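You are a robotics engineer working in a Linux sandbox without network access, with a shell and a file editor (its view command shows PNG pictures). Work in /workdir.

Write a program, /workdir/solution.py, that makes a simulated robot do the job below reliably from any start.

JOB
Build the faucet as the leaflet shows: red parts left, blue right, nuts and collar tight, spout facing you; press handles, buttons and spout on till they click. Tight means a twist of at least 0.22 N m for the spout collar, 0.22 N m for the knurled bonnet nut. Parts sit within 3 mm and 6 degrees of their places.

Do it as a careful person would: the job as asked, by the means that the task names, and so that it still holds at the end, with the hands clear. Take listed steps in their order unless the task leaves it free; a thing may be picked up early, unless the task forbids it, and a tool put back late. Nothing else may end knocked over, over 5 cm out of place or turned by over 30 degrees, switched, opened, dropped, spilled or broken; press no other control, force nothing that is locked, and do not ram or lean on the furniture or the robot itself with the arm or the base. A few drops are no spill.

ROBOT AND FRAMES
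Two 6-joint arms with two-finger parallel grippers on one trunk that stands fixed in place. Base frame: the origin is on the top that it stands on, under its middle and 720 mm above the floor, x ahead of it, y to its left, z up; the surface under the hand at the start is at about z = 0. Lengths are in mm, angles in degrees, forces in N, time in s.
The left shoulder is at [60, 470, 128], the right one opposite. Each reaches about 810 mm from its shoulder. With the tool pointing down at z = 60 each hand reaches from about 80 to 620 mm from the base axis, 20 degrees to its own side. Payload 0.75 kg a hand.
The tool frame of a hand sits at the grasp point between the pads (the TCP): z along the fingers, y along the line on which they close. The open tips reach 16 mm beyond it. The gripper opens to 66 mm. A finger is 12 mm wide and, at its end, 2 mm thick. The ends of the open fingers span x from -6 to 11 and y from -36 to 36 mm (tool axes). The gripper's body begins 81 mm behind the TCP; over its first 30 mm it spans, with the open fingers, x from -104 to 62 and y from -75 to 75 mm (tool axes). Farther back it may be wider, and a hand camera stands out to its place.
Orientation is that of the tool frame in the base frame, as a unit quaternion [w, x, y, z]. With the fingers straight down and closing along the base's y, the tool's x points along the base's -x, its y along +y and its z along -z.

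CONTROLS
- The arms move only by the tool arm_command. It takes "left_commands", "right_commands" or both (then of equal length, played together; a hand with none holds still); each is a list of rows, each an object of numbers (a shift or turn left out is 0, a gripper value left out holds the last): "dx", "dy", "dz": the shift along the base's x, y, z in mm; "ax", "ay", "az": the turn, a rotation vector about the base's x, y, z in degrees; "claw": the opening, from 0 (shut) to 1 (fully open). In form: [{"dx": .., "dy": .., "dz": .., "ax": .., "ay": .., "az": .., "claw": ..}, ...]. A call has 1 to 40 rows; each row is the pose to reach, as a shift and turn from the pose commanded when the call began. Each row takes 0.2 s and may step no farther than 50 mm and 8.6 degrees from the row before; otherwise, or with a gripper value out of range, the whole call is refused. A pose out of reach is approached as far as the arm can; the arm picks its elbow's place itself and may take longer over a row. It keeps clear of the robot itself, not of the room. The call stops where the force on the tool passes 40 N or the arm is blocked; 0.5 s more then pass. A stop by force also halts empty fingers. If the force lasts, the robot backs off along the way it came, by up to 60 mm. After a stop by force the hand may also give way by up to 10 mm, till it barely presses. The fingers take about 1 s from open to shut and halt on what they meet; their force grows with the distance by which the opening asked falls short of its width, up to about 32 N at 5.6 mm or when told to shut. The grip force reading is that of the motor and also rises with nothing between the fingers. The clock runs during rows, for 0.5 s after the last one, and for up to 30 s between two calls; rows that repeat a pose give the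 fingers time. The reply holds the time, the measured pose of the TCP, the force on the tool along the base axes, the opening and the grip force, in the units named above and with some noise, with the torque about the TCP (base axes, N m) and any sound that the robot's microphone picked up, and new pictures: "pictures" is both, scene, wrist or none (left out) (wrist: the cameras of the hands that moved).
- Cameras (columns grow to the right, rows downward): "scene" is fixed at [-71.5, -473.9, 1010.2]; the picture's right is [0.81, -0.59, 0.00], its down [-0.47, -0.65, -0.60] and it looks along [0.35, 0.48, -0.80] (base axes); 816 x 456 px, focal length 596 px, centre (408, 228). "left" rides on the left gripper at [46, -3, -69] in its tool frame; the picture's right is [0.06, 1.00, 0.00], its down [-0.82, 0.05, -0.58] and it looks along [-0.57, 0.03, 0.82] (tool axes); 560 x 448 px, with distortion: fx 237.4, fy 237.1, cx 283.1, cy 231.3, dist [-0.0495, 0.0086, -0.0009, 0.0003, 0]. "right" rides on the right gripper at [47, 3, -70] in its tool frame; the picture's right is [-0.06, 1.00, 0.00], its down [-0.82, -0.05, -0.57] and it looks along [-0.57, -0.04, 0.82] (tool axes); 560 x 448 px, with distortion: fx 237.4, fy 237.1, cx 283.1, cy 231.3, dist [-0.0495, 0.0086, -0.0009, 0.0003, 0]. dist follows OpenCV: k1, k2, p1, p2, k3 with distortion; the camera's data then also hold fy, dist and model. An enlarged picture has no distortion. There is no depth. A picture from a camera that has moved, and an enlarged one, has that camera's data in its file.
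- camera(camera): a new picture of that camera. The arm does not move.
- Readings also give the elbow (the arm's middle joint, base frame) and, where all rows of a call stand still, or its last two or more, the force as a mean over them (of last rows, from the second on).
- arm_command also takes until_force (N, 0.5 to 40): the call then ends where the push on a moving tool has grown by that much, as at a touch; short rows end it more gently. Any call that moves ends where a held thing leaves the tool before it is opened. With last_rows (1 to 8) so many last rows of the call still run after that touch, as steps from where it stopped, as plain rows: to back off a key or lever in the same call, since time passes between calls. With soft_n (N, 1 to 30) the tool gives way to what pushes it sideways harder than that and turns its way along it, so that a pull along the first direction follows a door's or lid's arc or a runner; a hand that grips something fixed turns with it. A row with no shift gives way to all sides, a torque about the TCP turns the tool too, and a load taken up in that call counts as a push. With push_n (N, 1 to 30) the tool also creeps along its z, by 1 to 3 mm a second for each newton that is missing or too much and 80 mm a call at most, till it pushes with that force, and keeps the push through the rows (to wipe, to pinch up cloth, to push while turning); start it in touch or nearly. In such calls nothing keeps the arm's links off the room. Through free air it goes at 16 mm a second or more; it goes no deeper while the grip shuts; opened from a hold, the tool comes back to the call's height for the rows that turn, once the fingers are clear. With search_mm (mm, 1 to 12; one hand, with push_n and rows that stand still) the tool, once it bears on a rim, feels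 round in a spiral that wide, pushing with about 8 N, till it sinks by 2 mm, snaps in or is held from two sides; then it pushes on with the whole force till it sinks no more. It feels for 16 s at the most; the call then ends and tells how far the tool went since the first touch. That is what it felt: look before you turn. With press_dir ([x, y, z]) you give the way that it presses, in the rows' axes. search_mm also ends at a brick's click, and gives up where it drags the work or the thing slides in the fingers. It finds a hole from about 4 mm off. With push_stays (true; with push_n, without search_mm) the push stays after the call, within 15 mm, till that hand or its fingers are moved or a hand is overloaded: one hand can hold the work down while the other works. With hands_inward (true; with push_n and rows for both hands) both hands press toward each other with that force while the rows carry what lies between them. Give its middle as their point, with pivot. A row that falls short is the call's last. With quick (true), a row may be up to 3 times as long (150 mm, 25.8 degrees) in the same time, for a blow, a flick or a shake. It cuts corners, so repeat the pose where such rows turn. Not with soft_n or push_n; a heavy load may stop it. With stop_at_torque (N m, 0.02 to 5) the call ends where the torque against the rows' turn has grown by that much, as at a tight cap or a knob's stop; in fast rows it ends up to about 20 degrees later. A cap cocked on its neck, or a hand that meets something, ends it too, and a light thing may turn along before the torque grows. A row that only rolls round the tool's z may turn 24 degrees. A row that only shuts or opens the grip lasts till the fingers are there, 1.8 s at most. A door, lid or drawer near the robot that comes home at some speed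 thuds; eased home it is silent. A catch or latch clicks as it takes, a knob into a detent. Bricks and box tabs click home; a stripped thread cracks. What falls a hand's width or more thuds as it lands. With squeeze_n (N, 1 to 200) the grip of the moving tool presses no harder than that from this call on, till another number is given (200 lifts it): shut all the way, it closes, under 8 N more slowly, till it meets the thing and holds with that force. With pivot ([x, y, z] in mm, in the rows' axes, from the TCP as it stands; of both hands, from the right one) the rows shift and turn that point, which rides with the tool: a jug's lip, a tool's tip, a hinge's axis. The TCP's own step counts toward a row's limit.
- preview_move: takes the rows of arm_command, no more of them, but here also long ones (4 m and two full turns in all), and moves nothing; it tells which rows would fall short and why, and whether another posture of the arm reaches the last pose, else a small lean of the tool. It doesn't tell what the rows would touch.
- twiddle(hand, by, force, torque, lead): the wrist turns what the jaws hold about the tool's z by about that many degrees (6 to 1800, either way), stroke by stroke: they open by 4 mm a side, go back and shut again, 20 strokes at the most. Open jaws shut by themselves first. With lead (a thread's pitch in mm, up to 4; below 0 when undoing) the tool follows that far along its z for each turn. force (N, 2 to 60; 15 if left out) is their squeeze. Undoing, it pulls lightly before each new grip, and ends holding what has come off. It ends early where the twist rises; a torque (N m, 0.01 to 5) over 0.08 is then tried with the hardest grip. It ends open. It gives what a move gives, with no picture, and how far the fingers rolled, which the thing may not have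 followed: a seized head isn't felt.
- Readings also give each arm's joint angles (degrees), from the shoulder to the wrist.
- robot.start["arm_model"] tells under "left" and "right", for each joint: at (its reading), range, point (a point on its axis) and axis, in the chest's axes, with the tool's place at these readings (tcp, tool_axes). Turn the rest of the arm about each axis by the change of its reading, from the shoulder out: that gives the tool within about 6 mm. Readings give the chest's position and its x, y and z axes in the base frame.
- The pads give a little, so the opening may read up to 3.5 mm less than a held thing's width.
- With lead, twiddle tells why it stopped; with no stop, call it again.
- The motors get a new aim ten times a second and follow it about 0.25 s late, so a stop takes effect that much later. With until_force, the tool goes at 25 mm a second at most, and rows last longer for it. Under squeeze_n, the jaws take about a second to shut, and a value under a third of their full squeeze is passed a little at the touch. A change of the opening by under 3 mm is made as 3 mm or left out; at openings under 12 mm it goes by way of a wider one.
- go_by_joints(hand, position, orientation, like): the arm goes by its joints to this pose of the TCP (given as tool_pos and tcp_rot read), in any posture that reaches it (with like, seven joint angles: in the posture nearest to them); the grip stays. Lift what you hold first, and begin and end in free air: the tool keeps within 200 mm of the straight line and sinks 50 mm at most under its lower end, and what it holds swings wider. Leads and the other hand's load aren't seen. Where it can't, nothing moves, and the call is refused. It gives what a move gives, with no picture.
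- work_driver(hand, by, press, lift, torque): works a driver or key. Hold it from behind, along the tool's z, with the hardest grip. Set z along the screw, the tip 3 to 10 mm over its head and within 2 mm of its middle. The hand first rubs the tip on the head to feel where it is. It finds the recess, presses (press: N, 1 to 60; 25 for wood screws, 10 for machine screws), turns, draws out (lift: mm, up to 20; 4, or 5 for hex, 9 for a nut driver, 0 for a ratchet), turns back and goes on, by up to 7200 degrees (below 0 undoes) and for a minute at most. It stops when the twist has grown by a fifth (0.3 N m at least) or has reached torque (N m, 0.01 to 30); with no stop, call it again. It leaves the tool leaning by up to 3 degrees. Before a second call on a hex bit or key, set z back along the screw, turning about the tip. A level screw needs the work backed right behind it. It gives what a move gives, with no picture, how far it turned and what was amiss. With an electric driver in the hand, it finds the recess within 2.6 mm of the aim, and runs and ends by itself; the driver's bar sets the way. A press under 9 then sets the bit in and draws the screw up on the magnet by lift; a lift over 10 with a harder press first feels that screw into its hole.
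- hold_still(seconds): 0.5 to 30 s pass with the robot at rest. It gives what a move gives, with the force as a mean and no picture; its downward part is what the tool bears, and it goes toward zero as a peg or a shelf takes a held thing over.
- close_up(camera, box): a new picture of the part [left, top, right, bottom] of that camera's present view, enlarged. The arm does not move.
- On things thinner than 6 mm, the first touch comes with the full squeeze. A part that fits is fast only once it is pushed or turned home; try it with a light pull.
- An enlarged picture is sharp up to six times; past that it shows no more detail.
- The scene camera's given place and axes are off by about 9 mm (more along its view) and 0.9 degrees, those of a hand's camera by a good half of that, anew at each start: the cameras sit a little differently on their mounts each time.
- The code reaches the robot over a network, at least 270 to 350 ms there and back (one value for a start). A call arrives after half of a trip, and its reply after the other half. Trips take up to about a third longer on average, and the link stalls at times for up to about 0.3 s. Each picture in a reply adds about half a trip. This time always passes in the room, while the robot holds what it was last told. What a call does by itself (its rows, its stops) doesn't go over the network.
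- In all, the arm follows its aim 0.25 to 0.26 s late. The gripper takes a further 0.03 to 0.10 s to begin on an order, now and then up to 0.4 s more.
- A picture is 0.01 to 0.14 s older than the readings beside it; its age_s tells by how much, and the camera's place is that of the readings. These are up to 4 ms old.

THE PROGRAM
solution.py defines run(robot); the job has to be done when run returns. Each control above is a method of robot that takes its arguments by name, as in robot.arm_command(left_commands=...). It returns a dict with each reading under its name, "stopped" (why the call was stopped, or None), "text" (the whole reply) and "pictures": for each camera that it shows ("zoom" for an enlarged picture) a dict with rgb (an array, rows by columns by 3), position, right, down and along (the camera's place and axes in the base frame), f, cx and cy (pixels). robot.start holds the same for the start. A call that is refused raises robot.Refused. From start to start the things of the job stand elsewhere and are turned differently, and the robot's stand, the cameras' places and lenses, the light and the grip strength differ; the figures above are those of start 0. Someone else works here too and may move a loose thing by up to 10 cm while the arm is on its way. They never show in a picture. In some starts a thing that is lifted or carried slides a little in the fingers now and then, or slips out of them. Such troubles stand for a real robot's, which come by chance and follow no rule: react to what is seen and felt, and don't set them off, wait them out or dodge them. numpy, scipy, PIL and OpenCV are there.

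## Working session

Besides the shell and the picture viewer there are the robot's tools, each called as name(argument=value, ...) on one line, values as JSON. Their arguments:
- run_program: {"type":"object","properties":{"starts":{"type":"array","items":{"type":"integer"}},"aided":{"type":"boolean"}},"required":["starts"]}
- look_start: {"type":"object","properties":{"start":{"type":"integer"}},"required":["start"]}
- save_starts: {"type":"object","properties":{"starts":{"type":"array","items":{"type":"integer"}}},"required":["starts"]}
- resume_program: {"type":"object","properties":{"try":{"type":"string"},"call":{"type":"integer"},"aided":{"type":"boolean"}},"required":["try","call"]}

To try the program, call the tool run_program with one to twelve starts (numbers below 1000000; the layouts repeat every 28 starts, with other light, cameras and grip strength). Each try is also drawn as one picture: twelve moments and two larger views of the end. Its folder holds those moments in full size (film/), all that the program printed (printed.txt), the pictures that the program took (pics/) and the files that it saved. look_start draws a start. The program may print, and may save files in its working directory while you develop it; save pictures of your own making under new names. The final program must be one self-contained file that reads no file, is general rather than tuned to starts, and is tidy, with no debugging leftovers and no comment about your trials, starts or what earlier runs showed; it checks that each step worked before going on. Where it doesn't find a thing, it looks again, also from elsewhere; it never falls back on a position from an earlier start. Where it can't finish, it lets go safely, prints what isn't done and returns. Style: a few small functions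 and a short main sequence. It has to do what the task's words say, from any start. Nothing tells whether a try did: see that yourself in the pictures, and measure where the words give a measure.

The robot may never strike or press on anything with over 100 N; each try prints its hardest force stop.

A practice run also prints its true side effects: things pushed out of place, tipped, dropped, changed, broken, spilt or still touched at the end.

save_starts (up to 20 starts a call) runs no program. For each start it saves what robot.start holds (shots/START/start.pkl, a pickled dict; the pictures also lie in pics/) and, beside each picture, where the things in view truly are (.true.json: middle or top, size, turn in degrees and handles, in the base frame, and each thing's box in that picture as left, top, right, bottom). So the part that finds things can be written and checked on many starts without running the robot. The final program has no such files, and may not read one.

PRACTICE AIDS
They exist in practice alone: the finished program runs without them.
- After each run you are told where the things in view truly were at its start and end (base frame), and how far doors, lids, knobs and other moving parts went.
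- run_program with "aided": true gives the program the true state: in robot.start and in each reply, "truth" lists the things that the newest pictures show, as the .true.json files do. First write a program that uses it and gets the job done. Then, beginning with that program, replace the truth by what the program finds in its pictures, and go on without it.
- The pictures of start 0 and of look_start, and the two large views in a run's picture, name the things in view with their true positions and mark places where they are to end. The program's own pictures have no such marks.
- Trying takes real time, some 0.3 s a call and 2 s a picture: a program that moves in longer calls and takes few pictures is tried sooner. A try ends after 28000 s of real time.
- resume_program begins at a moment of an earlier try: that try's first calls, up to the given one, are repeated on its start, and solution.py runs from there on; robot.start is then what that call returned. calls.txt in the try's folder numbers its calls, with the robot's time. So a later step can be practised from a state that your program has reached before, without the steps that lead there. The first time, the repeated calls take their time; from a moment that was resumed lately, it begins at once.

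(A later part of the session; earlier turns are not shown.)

```bash
cd /workdir; for s in 35 38 44 40; do echo == $s; grep -E "SCORE|PRINT|STOP|real|PLAN|Error" runs/035_start$s/dbg.txt | cut -c1-200; done; ls runs/035_start35; cat runs/035_start35/printed.txt | head -30
```

```text
== 35
[95 302s] SCORE leaflet 10,z-0,a-0; red cartridge 9,z0; blue button 8,z0; blue cartridge 8,z0; handle 6,z0,a-0; dome 7,z0; handle 7,z0,a-1; deck plate 7,z1,a180; dome 7,z0; collar 9,z0; nut 10,z0; red
[95 302s] PLAN deck plate [261.32 352.08   0.52] left True cost 7.3 lean 0 [282.55  54.67  50.  ] tilts 1>0 0.2s
[128 354s] PLAN collar [489.24 314.32   0.2 ] left True cost 1.4 lean 0 [282.55  54.67  62.  ] tilts 1>0 0.3s
[131 363s] PRINT Trying again: the collar is not where it was seen.
[134 377s] PLAN collar [495.86 256.4    0.28] left True cost 4.3 lean 12 [282.55  54.67  62.  ] tilts 1>0 0.7s
[216 576s]   STOP arm_command stopped in row 11 (left hand): the torque grew by the amount asked; the commanded pose is now the measured one
[223 586s] PLAN red cartridge [ 276.49 -403.56    0.07] right False cost 7.3 lean 0 [120.   0.   0.] tilts 0>0 3.5s
[252 645s] PLAN red cartridge [121.48   0.83   0.  ] left True cost 0.7 lean 0 [283.38 154.67  52.  ] tilts 0>0 1.2s
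[264 675s] PRINT Trying again: the red cartridge is not between the fingers.
[271 686s] PLAN red cartridge [121.6    2.08   0.09] left True cost 1.1 lean 0 [283.38 154.67  52.  ] tilts 1>0 0.5s
[301 742s] PLAN blue cartridge [ 223.13 -401.64    0.02] right True cost 0.7 lean 0 [281.72 -45.32  52.  ] tilts 0>0 0.2s
[331 794s] PLAN nut [241.45 489.71   0.29] left True cost 2.1 lean 0 [283.38 154.67  62.5 ] tilts 1>0 0.4s
[414 1000s]   STOP arm_command stopped in row 10 (left hand): the torque grew by the amount asked; the commanded pose is now the measured one
[425 1016s] PLAN nut [516.12 375.95   0.24] left True cost 6.4 lean 12 [281.72 -45.32  62.5 ] tilts 1>0 0.5s
[505 1220s]   STOP arm_command stopped in row 13 (right hand): the torque grew by the amount asked; the commanded pose is now the measured one
[516 1236s] PLAN dome [221.76 567.34   0.03] left True cost 1.8 lean 0 [283.38 154.67  62.  ] tilts 0>0 0.3s
[554 1304s] PLAN dome [421.25 122.29   0.41] left True cost 6.3 lean 12 [281.72 -45.32  62.  ] tilts 1>0 0.4s
[587 1361s] PLAN handle [432.19 -64.27   0.05] right False cost 9.1 lean 0 [140.   0.   0.] tilts 0>0 1.9s
[611 1416s] PLAN handle [140.65  -0.76   0.  ] left True cost 0.6 lean 0 [283.38 154.67  96.  ] tilts 0>0 0.2s
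[640 1477s] PLAN handle [  88.4  -264.14    0.01] right True cost 0.9 lean 0 [281.72 -45.32  96.  ] tilts 0>0 0.1s
[652 1506s]   STOP arm_command stopped in row 5 (right hand): the held thing left the tool; the commanded pose is now the measured one
[652 1506s] PRINT Trying again: the handle is not between the fingers.
[659 1517s] PLAN handle [  90.56 -268.24    0.05] right True cost 1.5 lean 0 [281.72 -45.32  96.  ] tilts 0>0 0.0s
[689 1591s] PLAN red button [ 449.92 -188.36    0.05] right False cost 15.1 lean 12 [120. -60.   0.] tilts 0>0 3.8s
[713 1640s] PLAN red button [119.94 -59.7    0.  ] left True cost 1.5 lean 0 [283.38 154.67 123.  ] tilts 0>0 0.4s
[740 1692s] PLAN blue button [ 156.67 -365.51    0.05] right True cost 8.1 lean 12 [281.72 -45.32 123.  ] tilts 1>0 0.9s
[769 1753s] PLAN spout [ 401.17 -212.61    8.65] right False cost 11.0 lean 0 [ 401.17 -212.61    8.65] tilts 2>2 0.5s
[786 1790s] PLAN spout [ 397.4  -216.98    7.86] right True cost 6.2 lean 40 [282.55  54.67  61.  ] tilts 3>0 0.4s
[822 1867s] real 1041.496330022812
== 38
[86 269s] SCORE leaflet 7,z-0,a-1; blue button 7,z0; blue cartridge 7,z0; handle 8,z0,a-22; collar 6,z0; nut 7,z0; nut 6,z0; red button 8,z0; handle 8,z0,a-3; dome 6,z0; block 8,z0,a-0; spout 6,z0,a-0
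[86 269s] PLAN deck plate [237.65 282.33   0.29] left True cost 12.1 lean 12 [291.3  -38.96  50.  ] tilts 0>0 8.3s
[117 329s] PLAN collar [434.88 272.88   0.16] left True cost 4.6 lean 12 [291.3  -38.96  62.  ] tilts 0>0 0.5s
[142 388s]   STOP arm_command stopped in row 3 (left hand): it sank and bears again, or is held from two sides; the commanded pose is now the measured one
[199 544s]   STOP arm_command stopped in row 10 (right hand): the torque grew by the amount asked; the commanded pose is now the measured one
[206 555s] PLAN red cartridge [ 405.1  -123.16    0.04] right True cost 6.7 lean 12 [291.16  61.04  52.  ] tilts 0>0 0.5s
[235 605s] PLAN blue cartridge [ 473.41 -369.45    0.02] right True cost 3.7 lean 12 [ 291.44 -138.96   52.  ] tilts 0>0 1.1s
[264 660s] PLAN nut [196.82 430.73   0.  ] left True cost 10.7 lean 24 [291.16  61.04  62.5 ] tilts 0>0 5.4s
[346 890s]   STOP arm_command stopped in row 11 (left hand): the torque grew by the amount asked; the commanded pose is now the measured one
[360 913s] PLAN nut [380.69 359.06   0.13] left False cost 9.3 lean 0 [140.   0.   0.] tilts 0>0 4.1s
[384 961s] PLAN nut [139.15  -0.59   0.  ] right True cost 2.3 lean 0 [ 291.44 -138.96   62.5 ] tilts 0>0 0.4s
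[468 1170s]   STOP arm_command stopped in row 12 (right hand): the torque grew by the amount asked; the commanded pose is now the measured one
[477 1184s] PLAN dome [410.12  79.15   0.04] left True cost 2.7 lean 0 [291.16  61.04  62.  ] tilts 0>0 0.4s
[512 1248s] PLAN dome [394.55 -38.35   0.05] right True cost 3.3 lean 0 [ 291.44 -138.96   62.  ] tilts 0>0 0.5s
[515 1260s] PRINT Trying again: the dome is not where it was seen.
[519 1279s] PLAN dome [428.24 -78.23   0.06] right True cost 3.6 lean 0 [ 291.44 -138.96   62.  ] tilts 0>0 0.5s
[554 1345s] PLAN handle [ 265.99 -419.6     0.02] right False cost 7.4 lean 0 [140.   0.   0.] tilts 0>0 2.8s
[579 1404s] PLAN handle [141.03  -0.14   0.  ] left True cost 0.9 lean 0 [291.16  61.04  96.  ] tilts 0>0 0.1s
[608 1464s] PLAN handle [ 344.06 -517.9     0.07] right True cost 0.4 lean 0 [ 291.44 -138.96   96.  ] tilts 0>0 0.1s
[638 1526s] PLAN red button [ 296.57 -223.21    0.  ] right True cost 12.0 lean 24 [291.16  61.04 123.  ] tilts 0>0 3.7s
[668 1599s] PRINT Trying again: the red button does not click.
[683 1624s] PLAN red button [ 295.54 -223.61    0.89] right True cost 12.7 lean 24 [291.16  61.04 123.  ] tilts 1>0 4.5s
[717 1698s] PLAN blue button [ 155.93 -342.65    0.  ] right True cost 3.2 lean 0 [ 291.44 -138.96  123.  ] tilts 0>0 0.8s
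[744 1748s] PLAN spout [ 413.24 -305.01    8.99] right False cost 7.9 lean 0 [ 413.24 -305.01    8.99] tilts 2>2 0.5s
[761 1784s] PLAN spout [ 412.35 -306.64   10.69] right True cost 4.5 lean 30 [291.3  -38.96  61.  ] tilts 2>0 0.1s
[798 1895s] PRINT Trying again: the spout does not go on.
[819 1935s] PLAN spout [ 411.18 -307.48   10.31] right True cost 5.9 lean 40 [291.3  -38.96  61.  ] tilts 3>0 0.6s
[852 2004s] real 1157.6658124923706
== 44
[97 324s] SCORE leaflet 7,z0,a0; block 6,z0,a1; spout 5,z0,a1; red cartridge 5,z0; red button 4,z0; blue cartridge 7,z0; blue button 8,z0; handle 6,z0,a1; dome 4,z0; collar 5,z0; nut 3,z0; nut 4,z0; h
[97 324s] PLAN deck plate [148.01 170.91   0.05] left True cost 18.2 lean 24 [288.05 -87.24  50.  ] tilts 0>0 8.2s
[131 395s] PLAN collar [474.37  13.11   0.16] right True cost 10.5 lean 24 [288.05 -87.24  62.  ] tilts 0>0 3.1s
[213 609s]   STOP arm_command stopped in row 10 (right hand): the torque grew by the amount asked; the commanded pose is now the measured one
[220 620s] PLAN red cartridge [ 185.93 -493.06    0.1 ] right True cost 7.9 lean 12 [287.52  12.76  52.  ] tilts 1>0 0.5s
[251 678s] PLAN blue cartridge [ 492.34 -219.1     0.11] right True cost 0.8 lean 0 [ 288.57 -187.24   52.  ] tilts 1>0 0.3s
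[280 728s] PLAN nut [247.87 366.4    0.  ] left True cost 2.8 lean 0 [287.52  12.76  62.5 ] tilts 0>0 0.3s
[360 923s]   STOP arm_command stopped in row 10 (left hand): the torque grew by the amount asked; the commanded pose is now the measured one
[376 950s] PLAN nut [352.56 205.95   0.19] left False cost 9.3 lean 0 [140.  20.   0.] tilts 1>0 3.6s
[399 992s] PLAN nut [139.98  19.34   0.  ] right True cost 2.3 lean 0 [ 288.57 -187.24   62.5 ] tilts 0>0 0.5s
[402 1005s] PRINT Trying again: the nut is not where it was seen.
[406 1017s] PLAN nut [ 79.91 -32.31   0.18] right True cost 17.7 lean 34 [ 288.57 -187.24   62.5 ] tilts 1>0 5.4s
[490 1232s]   STOP arm_command stopped in row 10 (right hand): the torque grew by the amount asked; the commanded pose is now the measured one
[503 1253s] PLAN dome [350.47 133.81   0.21] left True cost 2.9 lean 0 [287.52  12.76  62.  ] tilts 0>0 0.5s
[544 1327s] PLAN dome [152.37 -69.02   0.06] right True cost 1.9 lean 0 [ 288.57 -187.24   62.  ] tilts 0>0 0.5s
[579 1394s] PLAN handle [ 414.62 -120.68    0.02] right True cost 4.2 lean 12 [287.52  12.76  96.  ] tilts 0>0 0.2s
[613 1458s] PLAN handle [ 268.76 -479.59    0.08] right True cost 1.5 lean 0 [ 288.57 -187.24   96.  ] tilts 0>0 0.0s
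[643 1524s] PLAN red button [ 173.71 -143.8     0.03] right True cost 4.8 lean 12 [287.52  12.76 123.  ] tilts 0>0 0.4s
[667 1564s] PLAN blue button [ 483.22 -357.12    0.05] right True cost 0.8 lean 0 [ 288.57 -187.24  123.  ] tilts 0>0 0.5s
[698 1618s] PLAN spout [ 358.98 -359.24   10.74] right False cost 7.3 lean 0 [ 358.98 -359.24   10.74] tilts 2>2 0.4s
[715 1653s] PLAN spout [ 358.66 -359.91   10.78] right True cost 4.4 lean 30 [288.05 -87.24  61.  ] tilts 2>0 0.1s
[748 1716s] real 983.9600348472595
== 40
[87 291s] SCORE leaflet 2,z-0,a0; block 2,z0,a0; spout 5,z0,a0; red cartridge 36,z14; red button 3,z0; blue button 0,z0; handle 2,z0,a1; handle 1,z0,a0; dome 3,z0; collar 2,z0; nut 3,z0; nut 3,z0; blu
[87 291s] PLAN deck plate [223.38 105.28   0.64] left False cost 16.2 lean 0 [140. -60.   0.] tilts 0>0 8.5s
[116 354s] PLAN deck plate [140.37 -60.56   0.  ] right True cost 7.6 lean 0 [ 280.51 -140.01   50.  ] tilts 0>0 0.1s
[152 415s] PLAN collar [404.8  190.96   0.28] left False cost 8.5 lean 0 [120. -60.   0.] tilts 1>0 4.5s
[180 477s] PLAN collar [119.12 -61.02   0.  ] right True cost 1.3 lean 0 [ 280.51 -140.01   62.  ] tilts 0>0 0.5s
[203 535s]   STOP arm_command stopped in row 3 (right hand): it sank and bears again, or is held from two sides; the commanded pose is now the measured one
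[263 697s]   STOP arm_command stopped in row 10 (right hand): the torque grew by the amount asked; the commanded pose is now the measured one
[271 710s] PLAN red cartridge [ 185.29 -472.8    10.01] right False cost 6.6 lean 55 [ 160. -220.    0.] tilts 90>0 4.6s
[295 765s] PLAN red cartridge [ 161.51 -221.33    0.  ] right True cost 0.7 lean 0 [280.29 -40.01  52.  ] tilts 0>0 0.3s
[324 818s] PLAN blue cartridge [ 295.42 -597.99    0.1 ] right True cost 0.2 lean 0 [ 280.74 -240.01   52.  ] tilts 1>0 0.3s
[359 881s] PLAN nut [240.04 370.21   0.16] left True cost 6.5 lean 12 [280.29 -40.01  62.5 ] tilts 0>0 0.4s
[450 1105s]   STOP arm_command stopped in row 9 (right hand): the torque grew by the amount asked; the commanded pose is now the measured one
[463 1126s] PLAN nut [298.01 275.29   0.01] left False cost 9.3 lean 0 [140.   0.   0.] tilts 0>0 3.5s
[487 1175s] PLAN nut [140.09   0.66   0.  ] right True cost 2.2 lean 0 [ 280.74 -240.01   62.5 ] tilts 0>0 0.3s
[567 1381s]   STOP arm_command stopped in row 10 (right hand): the torque grew by the amount asked; the commanded pose is now the measured one
[580 1402s] PLAN dome [492.88 287.34   0.06] left True cost 5.9 lean 12 [280.29 -40.01  62.  ] tilts 0>0 0.4s
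[629 1488s] PLAN dome [114.6  228.93   0.12] left False cost 9.2 lean 0 [140.   0.   0.] tilts 0>0 3.6s
[652 1539s] PLAN dome [139.28   0.29   0.  ] right True cost 2.0 lean 0 [ 280.74 -240.01   62.  ] tilts 0>0 0.6s
[688 1608s] PLAN handle [ 110.84 -309.8     0.07] right True cost 1.2 lean 0 [280.29 -40.01  96.  ] tilts 0>0 0.2s
[716 1662s] PLAN handle [ 451.93 -633.63    0.05] right True cost 0.4 lean 0 [ 280.74 -240.01   96.  ] tilts 0>0 0.1s
[756 1740s] PLAN red button [ 386.1  -502.65    0.05] right True cost 2.5 lean 0 [280.29 -40.01 123.  ] tilts 1>0 0.3s
[759 1750s] PRINT Trying again: the red button is not what it seemed.
[759 1750s] PLAN red button [ 385.71 -503.28   19.7 ] right False cost 7.1 lean 135 [ 226.54 -506.54   10.5 ] tilts 180>90 3.0s
[790 1820s] PLAN red button [ 226.59 -506.38   10.5 ] right False cost 13.7 lean 102 [ 120.   -209.25   10.5 ] tilts 90>90 21.6s
[816 1886s] PLAN red button [ 120.   -208.38   10.5 ] left False cost 4.6 lean 45 [120. 260.   0.] tilts 90>0 6.6s
[851 1958s] PLAN red button [120.37 260.6    0.  ] left True cost 5.5 lean 12 [280.29 -40.01 123.  ] tilts 0>0 0.3s
[875 2002s] PLAN blue button [ 359.7  -530.27    0.01] right True cost 0.7 lean 0 [ 280.74 -240.01  123.  ] tilts 0>0 0.4s
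[903 2056s] PLAN spout [ 447.68 -393.66   11.54] right True cost 2.5 lean 0 [ 280.51 -140.01   61.  ] tilts 2>0 0.1s
[943 2139s] real 1203.7759237289429
calls.txt
dbg.txt
film
film.png
log.pkl
pics
printed.txt
solution.py
state_0.pkl
state_1.pkl
state_10.pkl
state_11.pkl
state_12.pkl
state_2.pkl
state_3.pkl
state_4.pkl
state_5.pkl
state_6.pkl
state_7.pkl
state_8.pkl
state_9.pkl
state_surveyed.pkl
v
views.pkl
Trying again: the collar is not where it was seen.
Trying again: the red cartridge is not between the fingers.
Trying again: the handle is not between the fingers.
```

View /workdir/runs/035_start38/film.png

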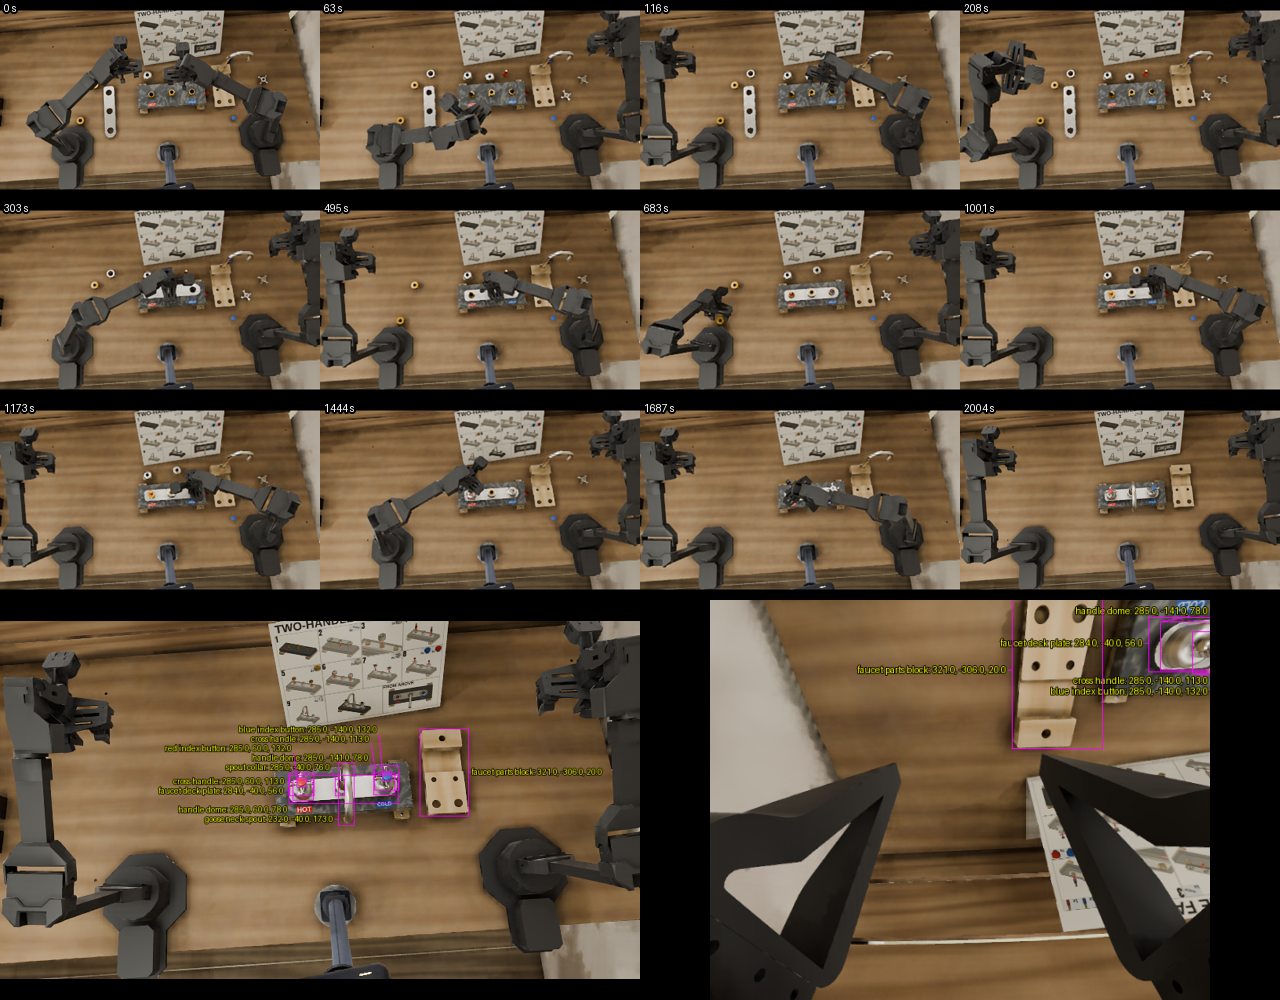

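```bash
cd /workdir && awk -F'[][ ]' '$2>=650 && $2<=720' runs/035_start38/dbg.txt | grep -v IDENT | cut -c1-230
```

```text
[650 1552s]       slide [-0.09  2.99 -6.26] miss [ 0.04 -0.04  0.31  0.05  0.01 -0.32] F [1.4 0.6 3.9] {}
[651 1553s]       slide [-0.04  2.13 -4.85] miss [-1.3  -0.46 -0.61 -0.16  0.2   0.21] F [ 0.  -0.6  3.9] {}
[652 1554s]   TOOK red button open 19.5 gf 30.7 F [-1.  -1.9  3.8] M [0.03 0.23 0.01] [ 34.   3. 133.  37.  37. -85.]
[653 1556s]       slide [ 0.  0. 28.] miss [ 1.48  1.47  1.68  0.26 -0.29  0.05] F [ 0.1  0.9 -7.6] {}
[654 1556s]     measure v 132 red button [1.5 0.7 1.5 0.2 1.5 0. ] share 0.70 31 moved [-1.62 -0.38 -0.1  -0.54  0.05 -0.  ]
[654 1556s]    load red button change [ 0.38  1.62 -0.07 -0.04  0.54  0.02] vs nominal [-1.58 -0.33 -1.4   0.39  0.04  0.17] open 19.5 gf 29.9 F [ 0.1  0.9 -7.6] M [ 0.08 -0.24 -0.15]
[656 1562s]     measure v 133 red button [1.5 0.7 1.5 0.2 1.5 0. ] share 0.61 27 moved [ 0.43  0.49 -0.52  0.54 -0.29 -0.  ]
[656 1562s]    load red button change [-0.38  0.04  0.74 -0.16 -0.59  0.07] vs nominal [-1.97 -0.29 -0.66  0.23 -0.55  0.25] open 19.5 gf 29.8 F [ -4.6 -13.6  -4.4] M [ 0.31 -0.04  0.06]
[662 1571s]    settle 6 [-0.09  0.15 -2.17 -0.26  0.21 -0.07]
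[662 1571s]   LOWER from [-0.18  0.03  8.82 -0.26  0.21 -0.07] [69. 31. 62. -9. 68. 26.]
[663 1573s]       slide [ 0.09 -0.15 -6.01] miss [ 0.34 -0.64  4.09  0.41 -0.08 -0.11] F [ 5.7 18.   2.5] {}
[664 1575s]    press 5 {} 2s went [ 0.26  0.32 -5.49  0.95 -0.43  0.04] open 19.5 gf 30.0 F [ 5.6 13.3  6.8] M [-0.29  0.15 -0.04] {}
[664 1575s]   LOWER to [ 0.83  0.28  1.46  1.36 -0.51 -0.07] 
[665 1577s]    press 12 {} 2s went [-0.06  0.01 -0.32  1.49 -0.64  0.19] open 19.5 gf 30.1 F [ 1.8  4.4 14.6] M [-0.41  0.2  -0.08] {}
[666 1580s]    press 20 {} 2s went [ 0.04  0.32  0.25  1.12 -0.75  0.22] open 19.5 gf 30.0 F [-2.  -2.4 23.2] M [-0.5   0.14 -0.05] {}
[667 1582s]    press 28 {} 3s went [ 0.2   0.51 -0.12  0.54 -0.54  0.32] open 19.5 gf 29.9 F [-4.4 -6.4 31.8] M [-0.66  0.11 -0.1 ] {}
[668 1599s]    press 28 {'search_mm': 3} 17s went [-0.52 -1.84  0.08  0.53 -0.34  1.38] open 19.5 gf 29.9 F [ 2.6  6.1 11.2] M [ 0.02 -0.06  0.06] {'the right tool went since the first touch': [-1.0, -1.8, 0.2]}
[668 1599s] PRINT Trying again: the red button does not click.
[669 1601s]       slide [ 0.    0.   33.43] miss [ -3.45  -6.24 -23.95  -2.92   1.46   0.14] F [-0.3 -4.1 -5. ] {}
[670 1601s]     measure v 134 red button [1.5 0.7 1.5 0.2 1.5 0. ] share 0.53 21 moved [ 0.73  0.85  1.23  6.14 -5.34 -0.09]
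[670 1601s]    load red button change [-1.54  0.05 -0.62 -0.18 -8.13  0.07] vs nominal [-3.51 -0.24 -1.28  0.03 -8.68  0.34] open 19.5 gf 30.0 F [-0.3 -4.1 -5. ] M [ 0.27 -0.16  0.02]
[671 1604s]       slide [ 0.   0.  22.9] miss [ 0.48  0.35 -3.32 -0.31  0.12 -0.19] F [ 0.7 -0.4 -5.8] {}
[672 1604s]     measure v 135 red button [1.5 0.7 1.5 0.2 1.5 0. ] share 0.78 31 moved [ 0.55  0.67 -0.38  1.38 -1.07  0.  ]
[672 1604s]    load red button change [-0.62  0.05  0.72 -0.14 -1.74  0.04] vs nominal [ -4.12  -0.19  -0.56  -0.11 -10.42   0.39] open 19.5 gf 30.0 F [ 0.7 -0.4 -5.8] M [ 0.27 -0.15  0.02]
[674 1610s]     measure v 136 red button [1.5 0.7 1.5 0.2 1.5 0. ] share 0.88 35 moved [ 0.01 -0.13  0.01 -0.03  0.   -0.  ]
[674 1610s]    load red button change [ 0.12 -0.01 -0.04 -0.    0.03  0.  ] vs nominal [ -4.    -0.19  -0.6   -0.12 -10.4    0.39] open 19.5 gf 30.0 F [0.8 0.9 4.1] M [-0.15  0.16  0.09]
[677 1615s]    settle 3 [-0.07 -0.23 -0.88 -0.07  0.22  0.15]
[677 1615s]   LOWER from [-0.16 -0.26  3.12 -0.07  0.22  0.15] [ 39.   4. 127.  18.  42. -64.]
[678 1616s]       slide [ 0.07  0.23 -4.12] miss [ 0.92  0.14  1.12  0.12  0.13 -0.13] F [ 1.7 -1.2  6.4] {}
[678 1616s]   LOWER to [ 0.86  0.19  0.12  0.12  0.13 -0.13] 
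[679 1618s]    press 1 {} 2s went [-0.01  0.21 -0.09  0.05 -0.11  0.08] open 19.5 gf 29.7 F [1.2 0.  3.5] M [-0.01 -0.12 -0.03] {}
[681 1621s]       slide [-0.04 -1.96  7.75] miss [ 1.9   0.37  2.5   0.19 -0.18 -0.41] F [-0.1  1.2 -6.7] {}
[682 1622s]       slide [-1.94 -2.7   6.71] miss [ 0.4   0.49 -0.1   0.18 -0.15 -0.01] F [ 0.6  0.9 -6.8] {}
[683 1624s]       slide [-0.49 -5.4  19.49] miss [-1.16 -0.49  0.06 -0.13 -0.1   0.18] F [-0.2  0.  -6.7] {}
[683 1624s] PLAN red button [ 295.54 -223.61    0.89] right True cost 12.7 lean 24 [291.16  61.04 123.  ] tilts 1>0 4.5s
[687 1638s]     measure v 138 red button [6.  6.  0.5 0.3 0.3 0. ] share 0.88 44 moved [ 0.93  1.05  1.    0.07 -0.1   0.  ]
[690 1648s]    settle 3 [-0.03 -0.28  0.14 -0.   -0.13 -0.2 ]
[691 1648s]     measure v 139 red button [2.  2.  0.5 0.3 0.3 0. ] share 0.89 31 moved [-0.39 -0.03 -0.83  0.44  0.32 -0.  ]
[692 1650s]       slide [-0.2   3.18 -7.85] miss [-0.4  -0.19  0.2  -0.34  0.16 -0.24] F [-0.2 -0.8  3.9] {}
[693 1651s]       slide [ 0.38  2.32 -4.72] miss [-0.15 -0.32 -0.96 -0.19 -0.    0.25] F [-0.5 -1.8  4.8] {}
[694 1652s]   TOOK red button open 19.5 gf 30.6 F [2.  0.3 3.8] M [-0.02  0.27  0.19] [ 33.   3. 134.  40.  37.  91.]
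[695 1654s]       slide [ 0.  0. 28.] miss [ 0.92  1.19  2.21  0.36 -0.41  0.16] F [ 0.6  1.1 -7.8] {}
[696 1654s]     measure v 140 red button [1.5 0.7 1.5 0.2 1.5 0. ] share 0.95 20 moved [-0.03  0.13 -0.56  0.04 -0.    0.  ]
[696 1654s]    load red button change [-0.13 -0.03  0.56 -0.    0.04 -0.  ] vs nominal [-0.31 -0.26 -0.15 -0.07 -0.02  0.26] open 19.5 gf 29.6 F [ 0.6  1.1 -7.8] M [ 0.08 -0.24 -0.16]
[700 1670s]     measure v 141 red button [1.5 0.7 1.5 0.2 1.5 0. ] share 0.95 21 moved [-0.03 -0.01 -0.14  0.   -0.    0.  ]
[700 1670s]    load red button change [-0.08 -0.01  0.12  0.    0.01  0.  ] vs nominal [-0.39 -0.27 -0.03 -0.07 -0.02  0.26] open 19.5 gf 29.9 F [ -5.3 -12.5  -2.5] M [-0.06  0.12 -0.05]
[709 1684s]    settle 9 [-0.53 -0.38  0.7   0.02 -0.08 -0.03]
[709 1684s]   LOWER from [-0.49 -0.37 11.71  0.02 -0.08 -0.03] [  70.   29.   65.  -10.   66. -153.]
[710 1686s]       slide [ 0.53  0.38 -5.99] miss [ 0.46 -0.08 -0.83  0.08  0.19  0.01] F [0.1 1.4 5.4] {}
[711 1687s]       slide [-0.46  0.08 -2.87] miss [ 0.42  0.14 -0.13 -0.    0.07 -0.16] F [-1.  -4.1  2.9] {}
[711 1687s]   LOWER to [ 0.4   0.13  1.87 -0.    0.07 -0.16] 
[712 1690s]    press 12 {} 2s went [-0.51  0.42 -1.22  0.47 -0.55  0.25] open 19.5 gf 30.0 F [-1.8  1.6 16.6] M [-0.33  0.13 -0.04] {'heard': 'snap'}
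[713 1691s]    press 1 {} 2s went [ 0.12 -0.    0.08 -0.19  0.06 -0.04] open 19.5 gf 30.1 F [-3.2 -9.9 -0.6] M [ 0.41 -0.27  0.07] {}
[715 1695s]       slide [-2.34 -2.35  7.28] miss [ 1.17 -3.05 -3.35 -0.76  0.27 -0.22] F [ 3.2  7.4 -3.1] {}
[716 1696s]       slide [-3.95  0.25 11.99] miss [ 0.44  1.31  2.62  0.1   0.06 -0.21] F [ 2.2  5.6 -3.6] {}
[717 1698s]       slide [-6.3  -7.18 15.58] miss [ 0.81 -0.44 -0.82  0.28  0.08  0.03] F [ 6.  14.4  0.4] {}
[717 1698s] SNAP 10
[717 1698s] PLAN blue button [ 155.93 -342.65    0.  ] right True cost 3.2 lean 0 [ 291.44 -138.96  123.  ] tilts 0>0 0.8s
[720 1705s]     measure v 143 blue button [6.  6.  0.5 0.3 0.3 0. ] share 0.83 48 moved [ 0.62  1.01  1.17 -0.3  -0.27  0.  ]
```

```bash
cd /workdir && awk -F'[][ ]' '$2>=760' runs/035_start38/dbg.txt | grep -v IDENT | cut -c1-230
```

```text
[761 1784s]     measure v 150 spout [4.  4.  1.5 0.7 0.7 7. ] share 0.67 139 moved [ 0.6  -2.11  1.65  0.05  0.48  1.39]
[761 1784s] PLAN spout [ 412.35 -306.64   10.69] right True cost 4.5 lean 30 [291.3  -38.96  61.  ] tilts 2>0 0.1s
[763 1789s]     measure v 151 spout [6.  6.  0.5 0.3 0.3 0.3] share 0.76 107 moved [-0.53  0.45 -0.39 -0.47  0.44  0.42]
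[766 1794s]    settle 3 [-0.5   0.47 -1.04 -0.12  0.19 -0.11]
[767 1794s]     measure v 152 spout [2.  2.  0.5 0.3 0.3 0.1] share 0.78 113 moved [ 0.5  -0.29 -0.13 -0.06  0.07  0.  ]
[768 1798s]       slide [ 17.68 -10.95 -34.03] miss [-0.22  0.25 -0.26 -0.14  0.32  0.07] F [1.1 0.8 4.9] {}
[769 1799s]       slide [ 2.28 -1.54 -4.11] miss [ 0.64  0.76  0.   -0.2  -0.25  0.2 ] F [-0.1  0.9  5. ] {}
[770 1801s]   TOOK spout open 17.2 gf 29.7 F [1.2 2.2 5.3] M [-0.16  0.27 -0.22] [ 38.   3. 111. -31.  62.  79.]
[771 1804s]       slide [ 0.  0. 57.] miss [-2.1   0.5  -3.28  0.08  0.44 -0.18] F [  1.8   1.5 -10.4] {}
[772 1804s]     measure v 153 spout [1.5 0.7 1.5 0.2 1.5 0.1] share 0.49 49 moved [14.91 -6.96  0.79 -2.94 -6.18  0.21]
[772 1804s]     measure v 153 spout [ 6.   0.7  6.   0.2 14.   0.1] share 0.45 45 moved [15.6  -7.25 -1.07 -2.73 -5.6   0.24]
[772 1804s]    load spout change [-14.79   0.74   7.21  -0.18  -6.84   0.24] vs nominal [-13.46   0.59   5.43  -0.24  -6.6    0.3 ] open 17.2 gf 30.5 F [  1.8   1.5 -10.4] M [ 0.07 -0.36  0.15]
[775 1815s]     measure v 154 spout [1.5 0.7 1.5 0.2 1.5 0.1] share 0.53 50 moved [-3.13  4.53 -0.43  2.38  1.59  0.  ]
[775 1815s]    load spout change [-4.88  0.42  2.56 -0.17 -2.86  0.05] vs nominal [-18.33   1.01   8.    -0.42  -9.46   0.35] open 17.2 gf 30.4 F [12.4 16.   0.2] M [-0.09  0.22  0.09]
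[784 1829s]    settle 9 [-7.33  3.19  9.46  1.3   0.3   0.25]
[784 1829s]   LOWER from [-7.97  5.91 42.52  1.3   0.3   0.25] [ 54.  18.  69.  20.  85. -68.]
[785 1830s]       slide [ 7.33 -3.19 -5.94] miss [-1.99  1.89  4.26  0.92 -0.23  0.17] F [-6.4 -5.5  3.8] {}
[786 1832s]    press 5 {} 2s went [ 1.31 -0.   -0.2  -0.    0.01 -0.13] open 17.2 gf 29.7 F [-3.5 -0.2  7.2] M [-0.14  0.4   0.  ] {}
[787 1849s]    press 8 {'search_mm': 4} 17s went [-3.53  0.2  -4.17 -0.21 -0.76 -0.59] open 17.2 gf 29.9 F [-6.6 -9.2  1.4] M [ 0.11 -0.06 -0.07] {'the right tool went since the first touch': [-3.5, 0.6, -4.3]}
[788 1851s]       slide [ 4.21 -2.09 -5.97] miss [-3.51  2.78  5.71  0.67  0.04 -0.13] F [-6.2 -6.6  7.1] {}
[789 1853s]    press 5 {} 2s went [-0.11  0.11 -0.01 -0.02 -0.05  0.35] open 17.2 gf 30.1 F [-6.1 -8.   4.6] M [ 0.24 -0.28 -0.16] {}
[790 1853s]     measure v 155 spout [1.5 0.7 1.5 0.2 1.5 0.1] share 0.55 54 moved [ 4.72 -7.34  3.24 -3.74 -2.3   0.03]
[790 1853s]    load spout change [ 6.97 -0.4  -6.16  0.05  4.39 -0.12] vs nominal [-11.37   0.61   1.84  -0.36  -5.07   0.25] open 17.2 gf 30.1 F [-6.1 -8.   4.6] M [ 0.24 -0.28 -0.16]
[791 1868s]    press 8 {'search_mm': 5} 16s went [-5.5   8.9  -1.7  -0.31  0.84  2.48] open 17.2 gf 30.3 F [-8.  -9.5  9.2] M [-0.1   0.06 -0.17] {'the right tool went since the first touch': [-5.4, 8.9, -1.7]}
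[792 1871s]       slide [  9.1  -12.12  -5.85] miss [-3.82  1.41  6.41  0.79 -0.27  0.54] F [ 0.1  5.7 14.4] {}
[793 1873s]    press 5 {} 2s went [ 2.85 -3.2   0.46 -0.48  0.12 -0.16] open 17.2 gf 30.4 F [-0.6  3.9  7.2] M [-0.22  0.47  0.07] {}
[794 1873s]     measure v 156 spout [1.5 0.7 1.5 0.2 1.5 0.1] share 0.42 42 moved [-2.22 -0.29  1.93 -1.27  0.34 -0.04]
[794 1873s]     measure v 156 spout [ 6.   0.7  6.   0.2 14.   0.1] share 0.36 40 moved [ 3.15 -7.83  8.09 -9.97 -5.82 -0.14]
[794 1873s]    load spout change [-1.63  2.04 -1.4  -0.84  0.92  0.42] vs nominal [-13.     2.64   0.44  -1.18  -4.15   0.71] open 17.2 gf 30.4 F [-0.6  3.9  7.2] M [-0.22  0.47  0.07]
[795 1891s]    press 8 {'search_mm': 6} 19s went [ 4.87 -0.71 -4.12  1.03 -0.21  0.39] open 17.5 gf 30.1 F [ 1.4  9.1 12.7] M [ 0.18  0.15 -0.13] {'the right tool went since the first touch': [4.3, -0.5, -3.9]}
[796 1893s]       slide [-2.4   0.23 -6.  ] miss [ 2.24 -2.08  6.06  0.32 -0.14 -0.1 ] F [ 1.7  6.1 18.5] {}
[797 1895s]    press 5 {} 2s went [ 0.52 -3.07  0.06 -0.88 -0.01  0.18] open 17.2 gf 30.0 F [-2.   1.2  8. ] M [-0.1   0.43  0.15] {}
[798 1895s]     measure v 157 spout [1.5 0.7 1.5 0.2 1.5 0.1] share 0.51 48 moved [-1.12  3.1   3.89  2.58  1.31  0.03]
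[798 1895s]    load spout change [-4.59 -0.68 -2.12  0.16 -2.89 -0.04] vs nominal [-17.59   1.97  -1.68  -1.03  -7.04   0.64] open 17.2 gf 30.0 F [-2.   1.2  8. ] M [-0.1   0.43  0.15]
[798 1895s] PRINT Trying again: the spout does not go on.
[799 1898s]       slide [ 0.    0.   16.62] miss [ 11.3   -7.33 -11.94  -1.75  -0.48  -0.69] F [ -8.   -9.1 -10.3] {}
[800 1898s]     measure v 158 spout [1.5 0.7 1.5 0.2 1.5 0.1] share 0.45 42 moved [-0.4   1.71 -1.28  1.42  0.54 -0.03]
[800 1898s]     measure v 158 spout [ 6.   0.7  6.   0.2 14.   0.1] share 0.51 47 moved [-0.64  2.19 -0.55  1.92  0.8  -0.01]
[800 1898s]    load spout change [-1.03 -0.48  1.85  0.23 -1.51 -0.05] vs nominal [-18.62   1.49   0.17  -0.81  -8.55   0.56] open 17.2 gf 29.7 F [ -8.   -9.1 -10.3] M [ 0.39 -0.03 -0.09]
[803 1908s]     measure v 159 spout [1.5 0.7 1.5 0.2 1.5 0.1] share 0.53 49 moved [ 3.23 -1.47 -0.31 -0.46 -1.28  0.04]
[803 1908s]    load spout change [-3.21  0.22  1.53 -0.16 -1.35  0.11] vs nominal [-21.83   1.71   1.7   -0.97  -9.89   0.68] open 17.2 gf 29.6 F [10.7  7.1 -3.8] M [-0.1   0.09 -0.08]
[806 1914s]    settle 3 [ 0.88  0.52  0.56 -0.31  0.32 -0.16]
[806 1914s]   LOWER from [ 0.24 -0.09 33.61 -0.31  0.32 -0.16] [ 34.   4. 101. -19.  72.  66.]
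[807 1916s]       slide [-0.88 -0.52 -5.95] miss [-0.57 -0.31  0.    0.08 -0.09  0.17] F [ 9.5  7.  -3.8] {}
[808 1917s]       slide [ 0.57  0.31 -6.01] miss [-0.2  -0.64  0.28 -0.12 -0.18  0.06] F [ 0.7  1.1 -0.1] {}
[809 1918s]       slide [ 0.2   0.64 -6.  ] miss [ 0.15 -0.09 -0.02  0.13 -0.24 -0.05] F [0.3 0.8 0.7] {}
[810 1920s]       slide [-0.15  0.09 -6.02] miss [-0.17 -0.35 -0.25 -0.06  0.05 -0.2 ] F [-1.9 -1.4 -2.7] {}
[811 1922s]       slide [ 0.17  0.35 -5.99] miss [ 0.51 -0.23  1.29  0.2   0.07  0.02] F [0.3 0.1 0.9] {}
[812 1923s]       slide [-0.51  0.23 -5.9 ] miss [ 0.46 -0.54  1.89 -0.   -0.2   0.09] F [-1.2 -1.   4.9] {}
[812 1923s]   LOWER to [ 0.86 -0.55  0.88 -0.   -0.2   0.09] 
[813 1924s]    press 1 {} 2s went [ 0.1  -0.09 -0.1  -0.04 -0.06 -0.03] open 17.2 gf 29.4 F [-2.2 -2.8 -2.8] M [ 0.31 -0.25  0.07] {}
[815 1927s]       slide [-2.11  1.67  7.53] miss [ 1.93  0.78  5.3   0.46 -0.57  0.2 ] F [ 0.9  0.1 -7. ] {}
[816 1930s]       slide [-13.     8.    34.25] miss [-0.27  0.58 -0.59  0.02 -0.43  0.21] F [ 1.   1.1 -5.4] {}
[817 1931s]       slide [-5.    3.6  19.43] miss [-0.13  0.04  0.15  0.05  0.28 -0.01] F [ 1.1  0.2 -5.8] {}
[819 1935s]     measure v 160 spout [4.  4.  1.5 0.7 0.7 7. ] share 0.66 137 moved [-1.13 -1.    0.14 -0.02  0.49  2.08]
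[819 1935s] PLAN spout [ 411.18 -307.48   10.31] right True cost 5.9 lean 40 [291.3  -38.96  61.  ] tilts 3>0 0.6s
[821 1940s]     measure v 161 spout [6.  6.  0.5 0.3 0.3 0.3] share 0.71 150 moved [ 0.83  1.12 -0.47  0.05 -0.11 -0.03]
[824 1946s]    settle 3 [-0.16 -0.22 -0.39 -0.18 -0.08  0.18]
[825 1946s]     measure v 162 spout [2.  2.  0.5 0.3 0.3 0.1] share 0.75 143 moved [ 0.52 -1.04 -0.73 -0.4  -0.36 -0.14]
[826 1949s]       slide [ 13.21 -22.15 -30.91] miss [-0.39  0.3   0.26  0.17 -0.02 -0.09] F [0.4 1.4 3.8] {}
[827 1950s]       slide [ 2.06 -3.1  -4.04] miss [-0.25  0.01 -0.49  0.09  0.08 -0.11] F [0.8 1.3 4.6] {}
[828 1952s]   TOOK spout open 17.2 gf 30.1 F [-1.1  1.   4.7] M [ 0.09  0.16 -0.09] [ 44.  14. 101. -39.  82. 111.]
[829 1955s]       slide [ 0.  0. 57.] miss [-0.08 -0.62 -1.61 -0.01  0.42 -0.06] F [ 1.   1.3 -7.8] {}
[830 1955s]     measure v 163 spout [1.5 0.7 1.5 0.2 1.5 0.1] share 0.73 80 moved [-0.29  0.94  0.3   0.8  -0.15 -0.11]
[830 1955s]    load spout change [ 0.51  0.26 -0.85 -0.39  0.59  0.43] vs nominal [-0.24  0.58 -1.55 -0.41  0.54  0.44] open 17.2 gf 30.1 F [ 1.   1.3 -7.8] M [ 0.12 -0.16  0.18]
[833 1967s]     measure v 164 spout [1.5 0.7 1.5 0.2 1.5 0.1] share 0.65 71 moved [ 0.13 -0.31  0.21 -0.13 -0.   -0.  ]
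[833 1967s]    load spout change [ 0.1  -0.13 -0.36 -0.    0.13 -0.  ] vs nominal [-0.14  0.45 -1.91 -0.41  0.66  0.44] open 17.2 gf 29.8 F [9.4 9.3 0.2] M [-0.23  0.03  0.14]
[836 1972s]    settle 3 [-0.32  0.27 -1.05  0.17  0.05  0.09]
[836 1972s]   LOWER from [-0.43  0.62 31.95  0.17  0.05  0.09] [ 52.   4.  98.  33.  51. -54.]
[837 1974s]       slide [ 0.32 -0.27 -5.99] miss [ 0.39 -0.19  0.63  0.09  0.1   0.13] F [1.2 0.4 2.3] {}
[838 1975s]       slide [-0.39  0.19 -6.  ] miss [ 1.18 -0.6   0.51 -0.19  0.14 -0.37] F [ 1.8 -0.1  2.1] {}
[839 1977s]       slide [-1.18  0.6  -6.01] miss [ 0.56 -0.16 -0.71 -0.14 -0.13 -0.26] F [ 0.4 -0.4  2.7] {}
[840 1978s]       slide [-0.56  0.16 -6.  ] miss [-0.23 -0.03  0.43 -0.09 -0.19  0.1 ] F [ 0.  -0.4  2.9] {}
[841 1980s]       slide [ 0.23  0.03 -6.  ] miss [ 0.5  -0.38 -1.14  0.29  0.07  0.03] F [-1.7 -2.1  0. ] {}
[841 1980s]   LOWER to [0.36 0.22 1.68 0.29 0.07 0.03] 
[842 1982s]    press 12 {} 2s went [ 0.5   3.08 -0.99  1.74  0.09 -0.49] open 17.2 gf 29.7 F [ 1.1 -1.1 12.7] M [-0.31  0.13  0.22] {}
[843 1985s]    press 20 {} 2s went [-0.69  0.15 -3.68  0.69 -0.19  0.03] open 17.5 gf 30.1 F [-2.6 -7.9 19.2] M [-0.15  0.18  0.11] {'heard': 'snap'}
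[844 1986s]    press 1 {} 1s went [ 0.18 -0.85 -1.12 -1.15  0.14 -0.03] open 17.2 gf 29.6 F [-3.1 -0.7  1.3] M [ 0.35 -0.29 -0.23] {}
[846 1990s]       slide [-0.08 -5.38  5.92] miss [ 0.48 -2.34 -0.67 -0.85 -0.11  0.22] F [ 6.6  8.2 -1.3] {}
[847 1992s]       slide [ -0.89 -25.88  31.77] miss [ 0.72 -0.24  0.61  0.13 -0.06 -0.21] F [6.5 8.2 0.4] {}
[848 1994s]       slide [ -0.92 -13.2   14.2 ] miss [-0.37  0.17  0.38  0.17  0.22  0.  ] F [ 1.3  2.1 -6.7] {}
[850 1997s]     measure v 165 spout [4.  4.  1.5 0.7 0.7 7. ] share 0.71 190 moved [-1.58 -0.27 -0.92 -0.05  0.62 -0.22]
[850 1997s] SNAP 12
[852 2004s] real 1157.6658124923706
```

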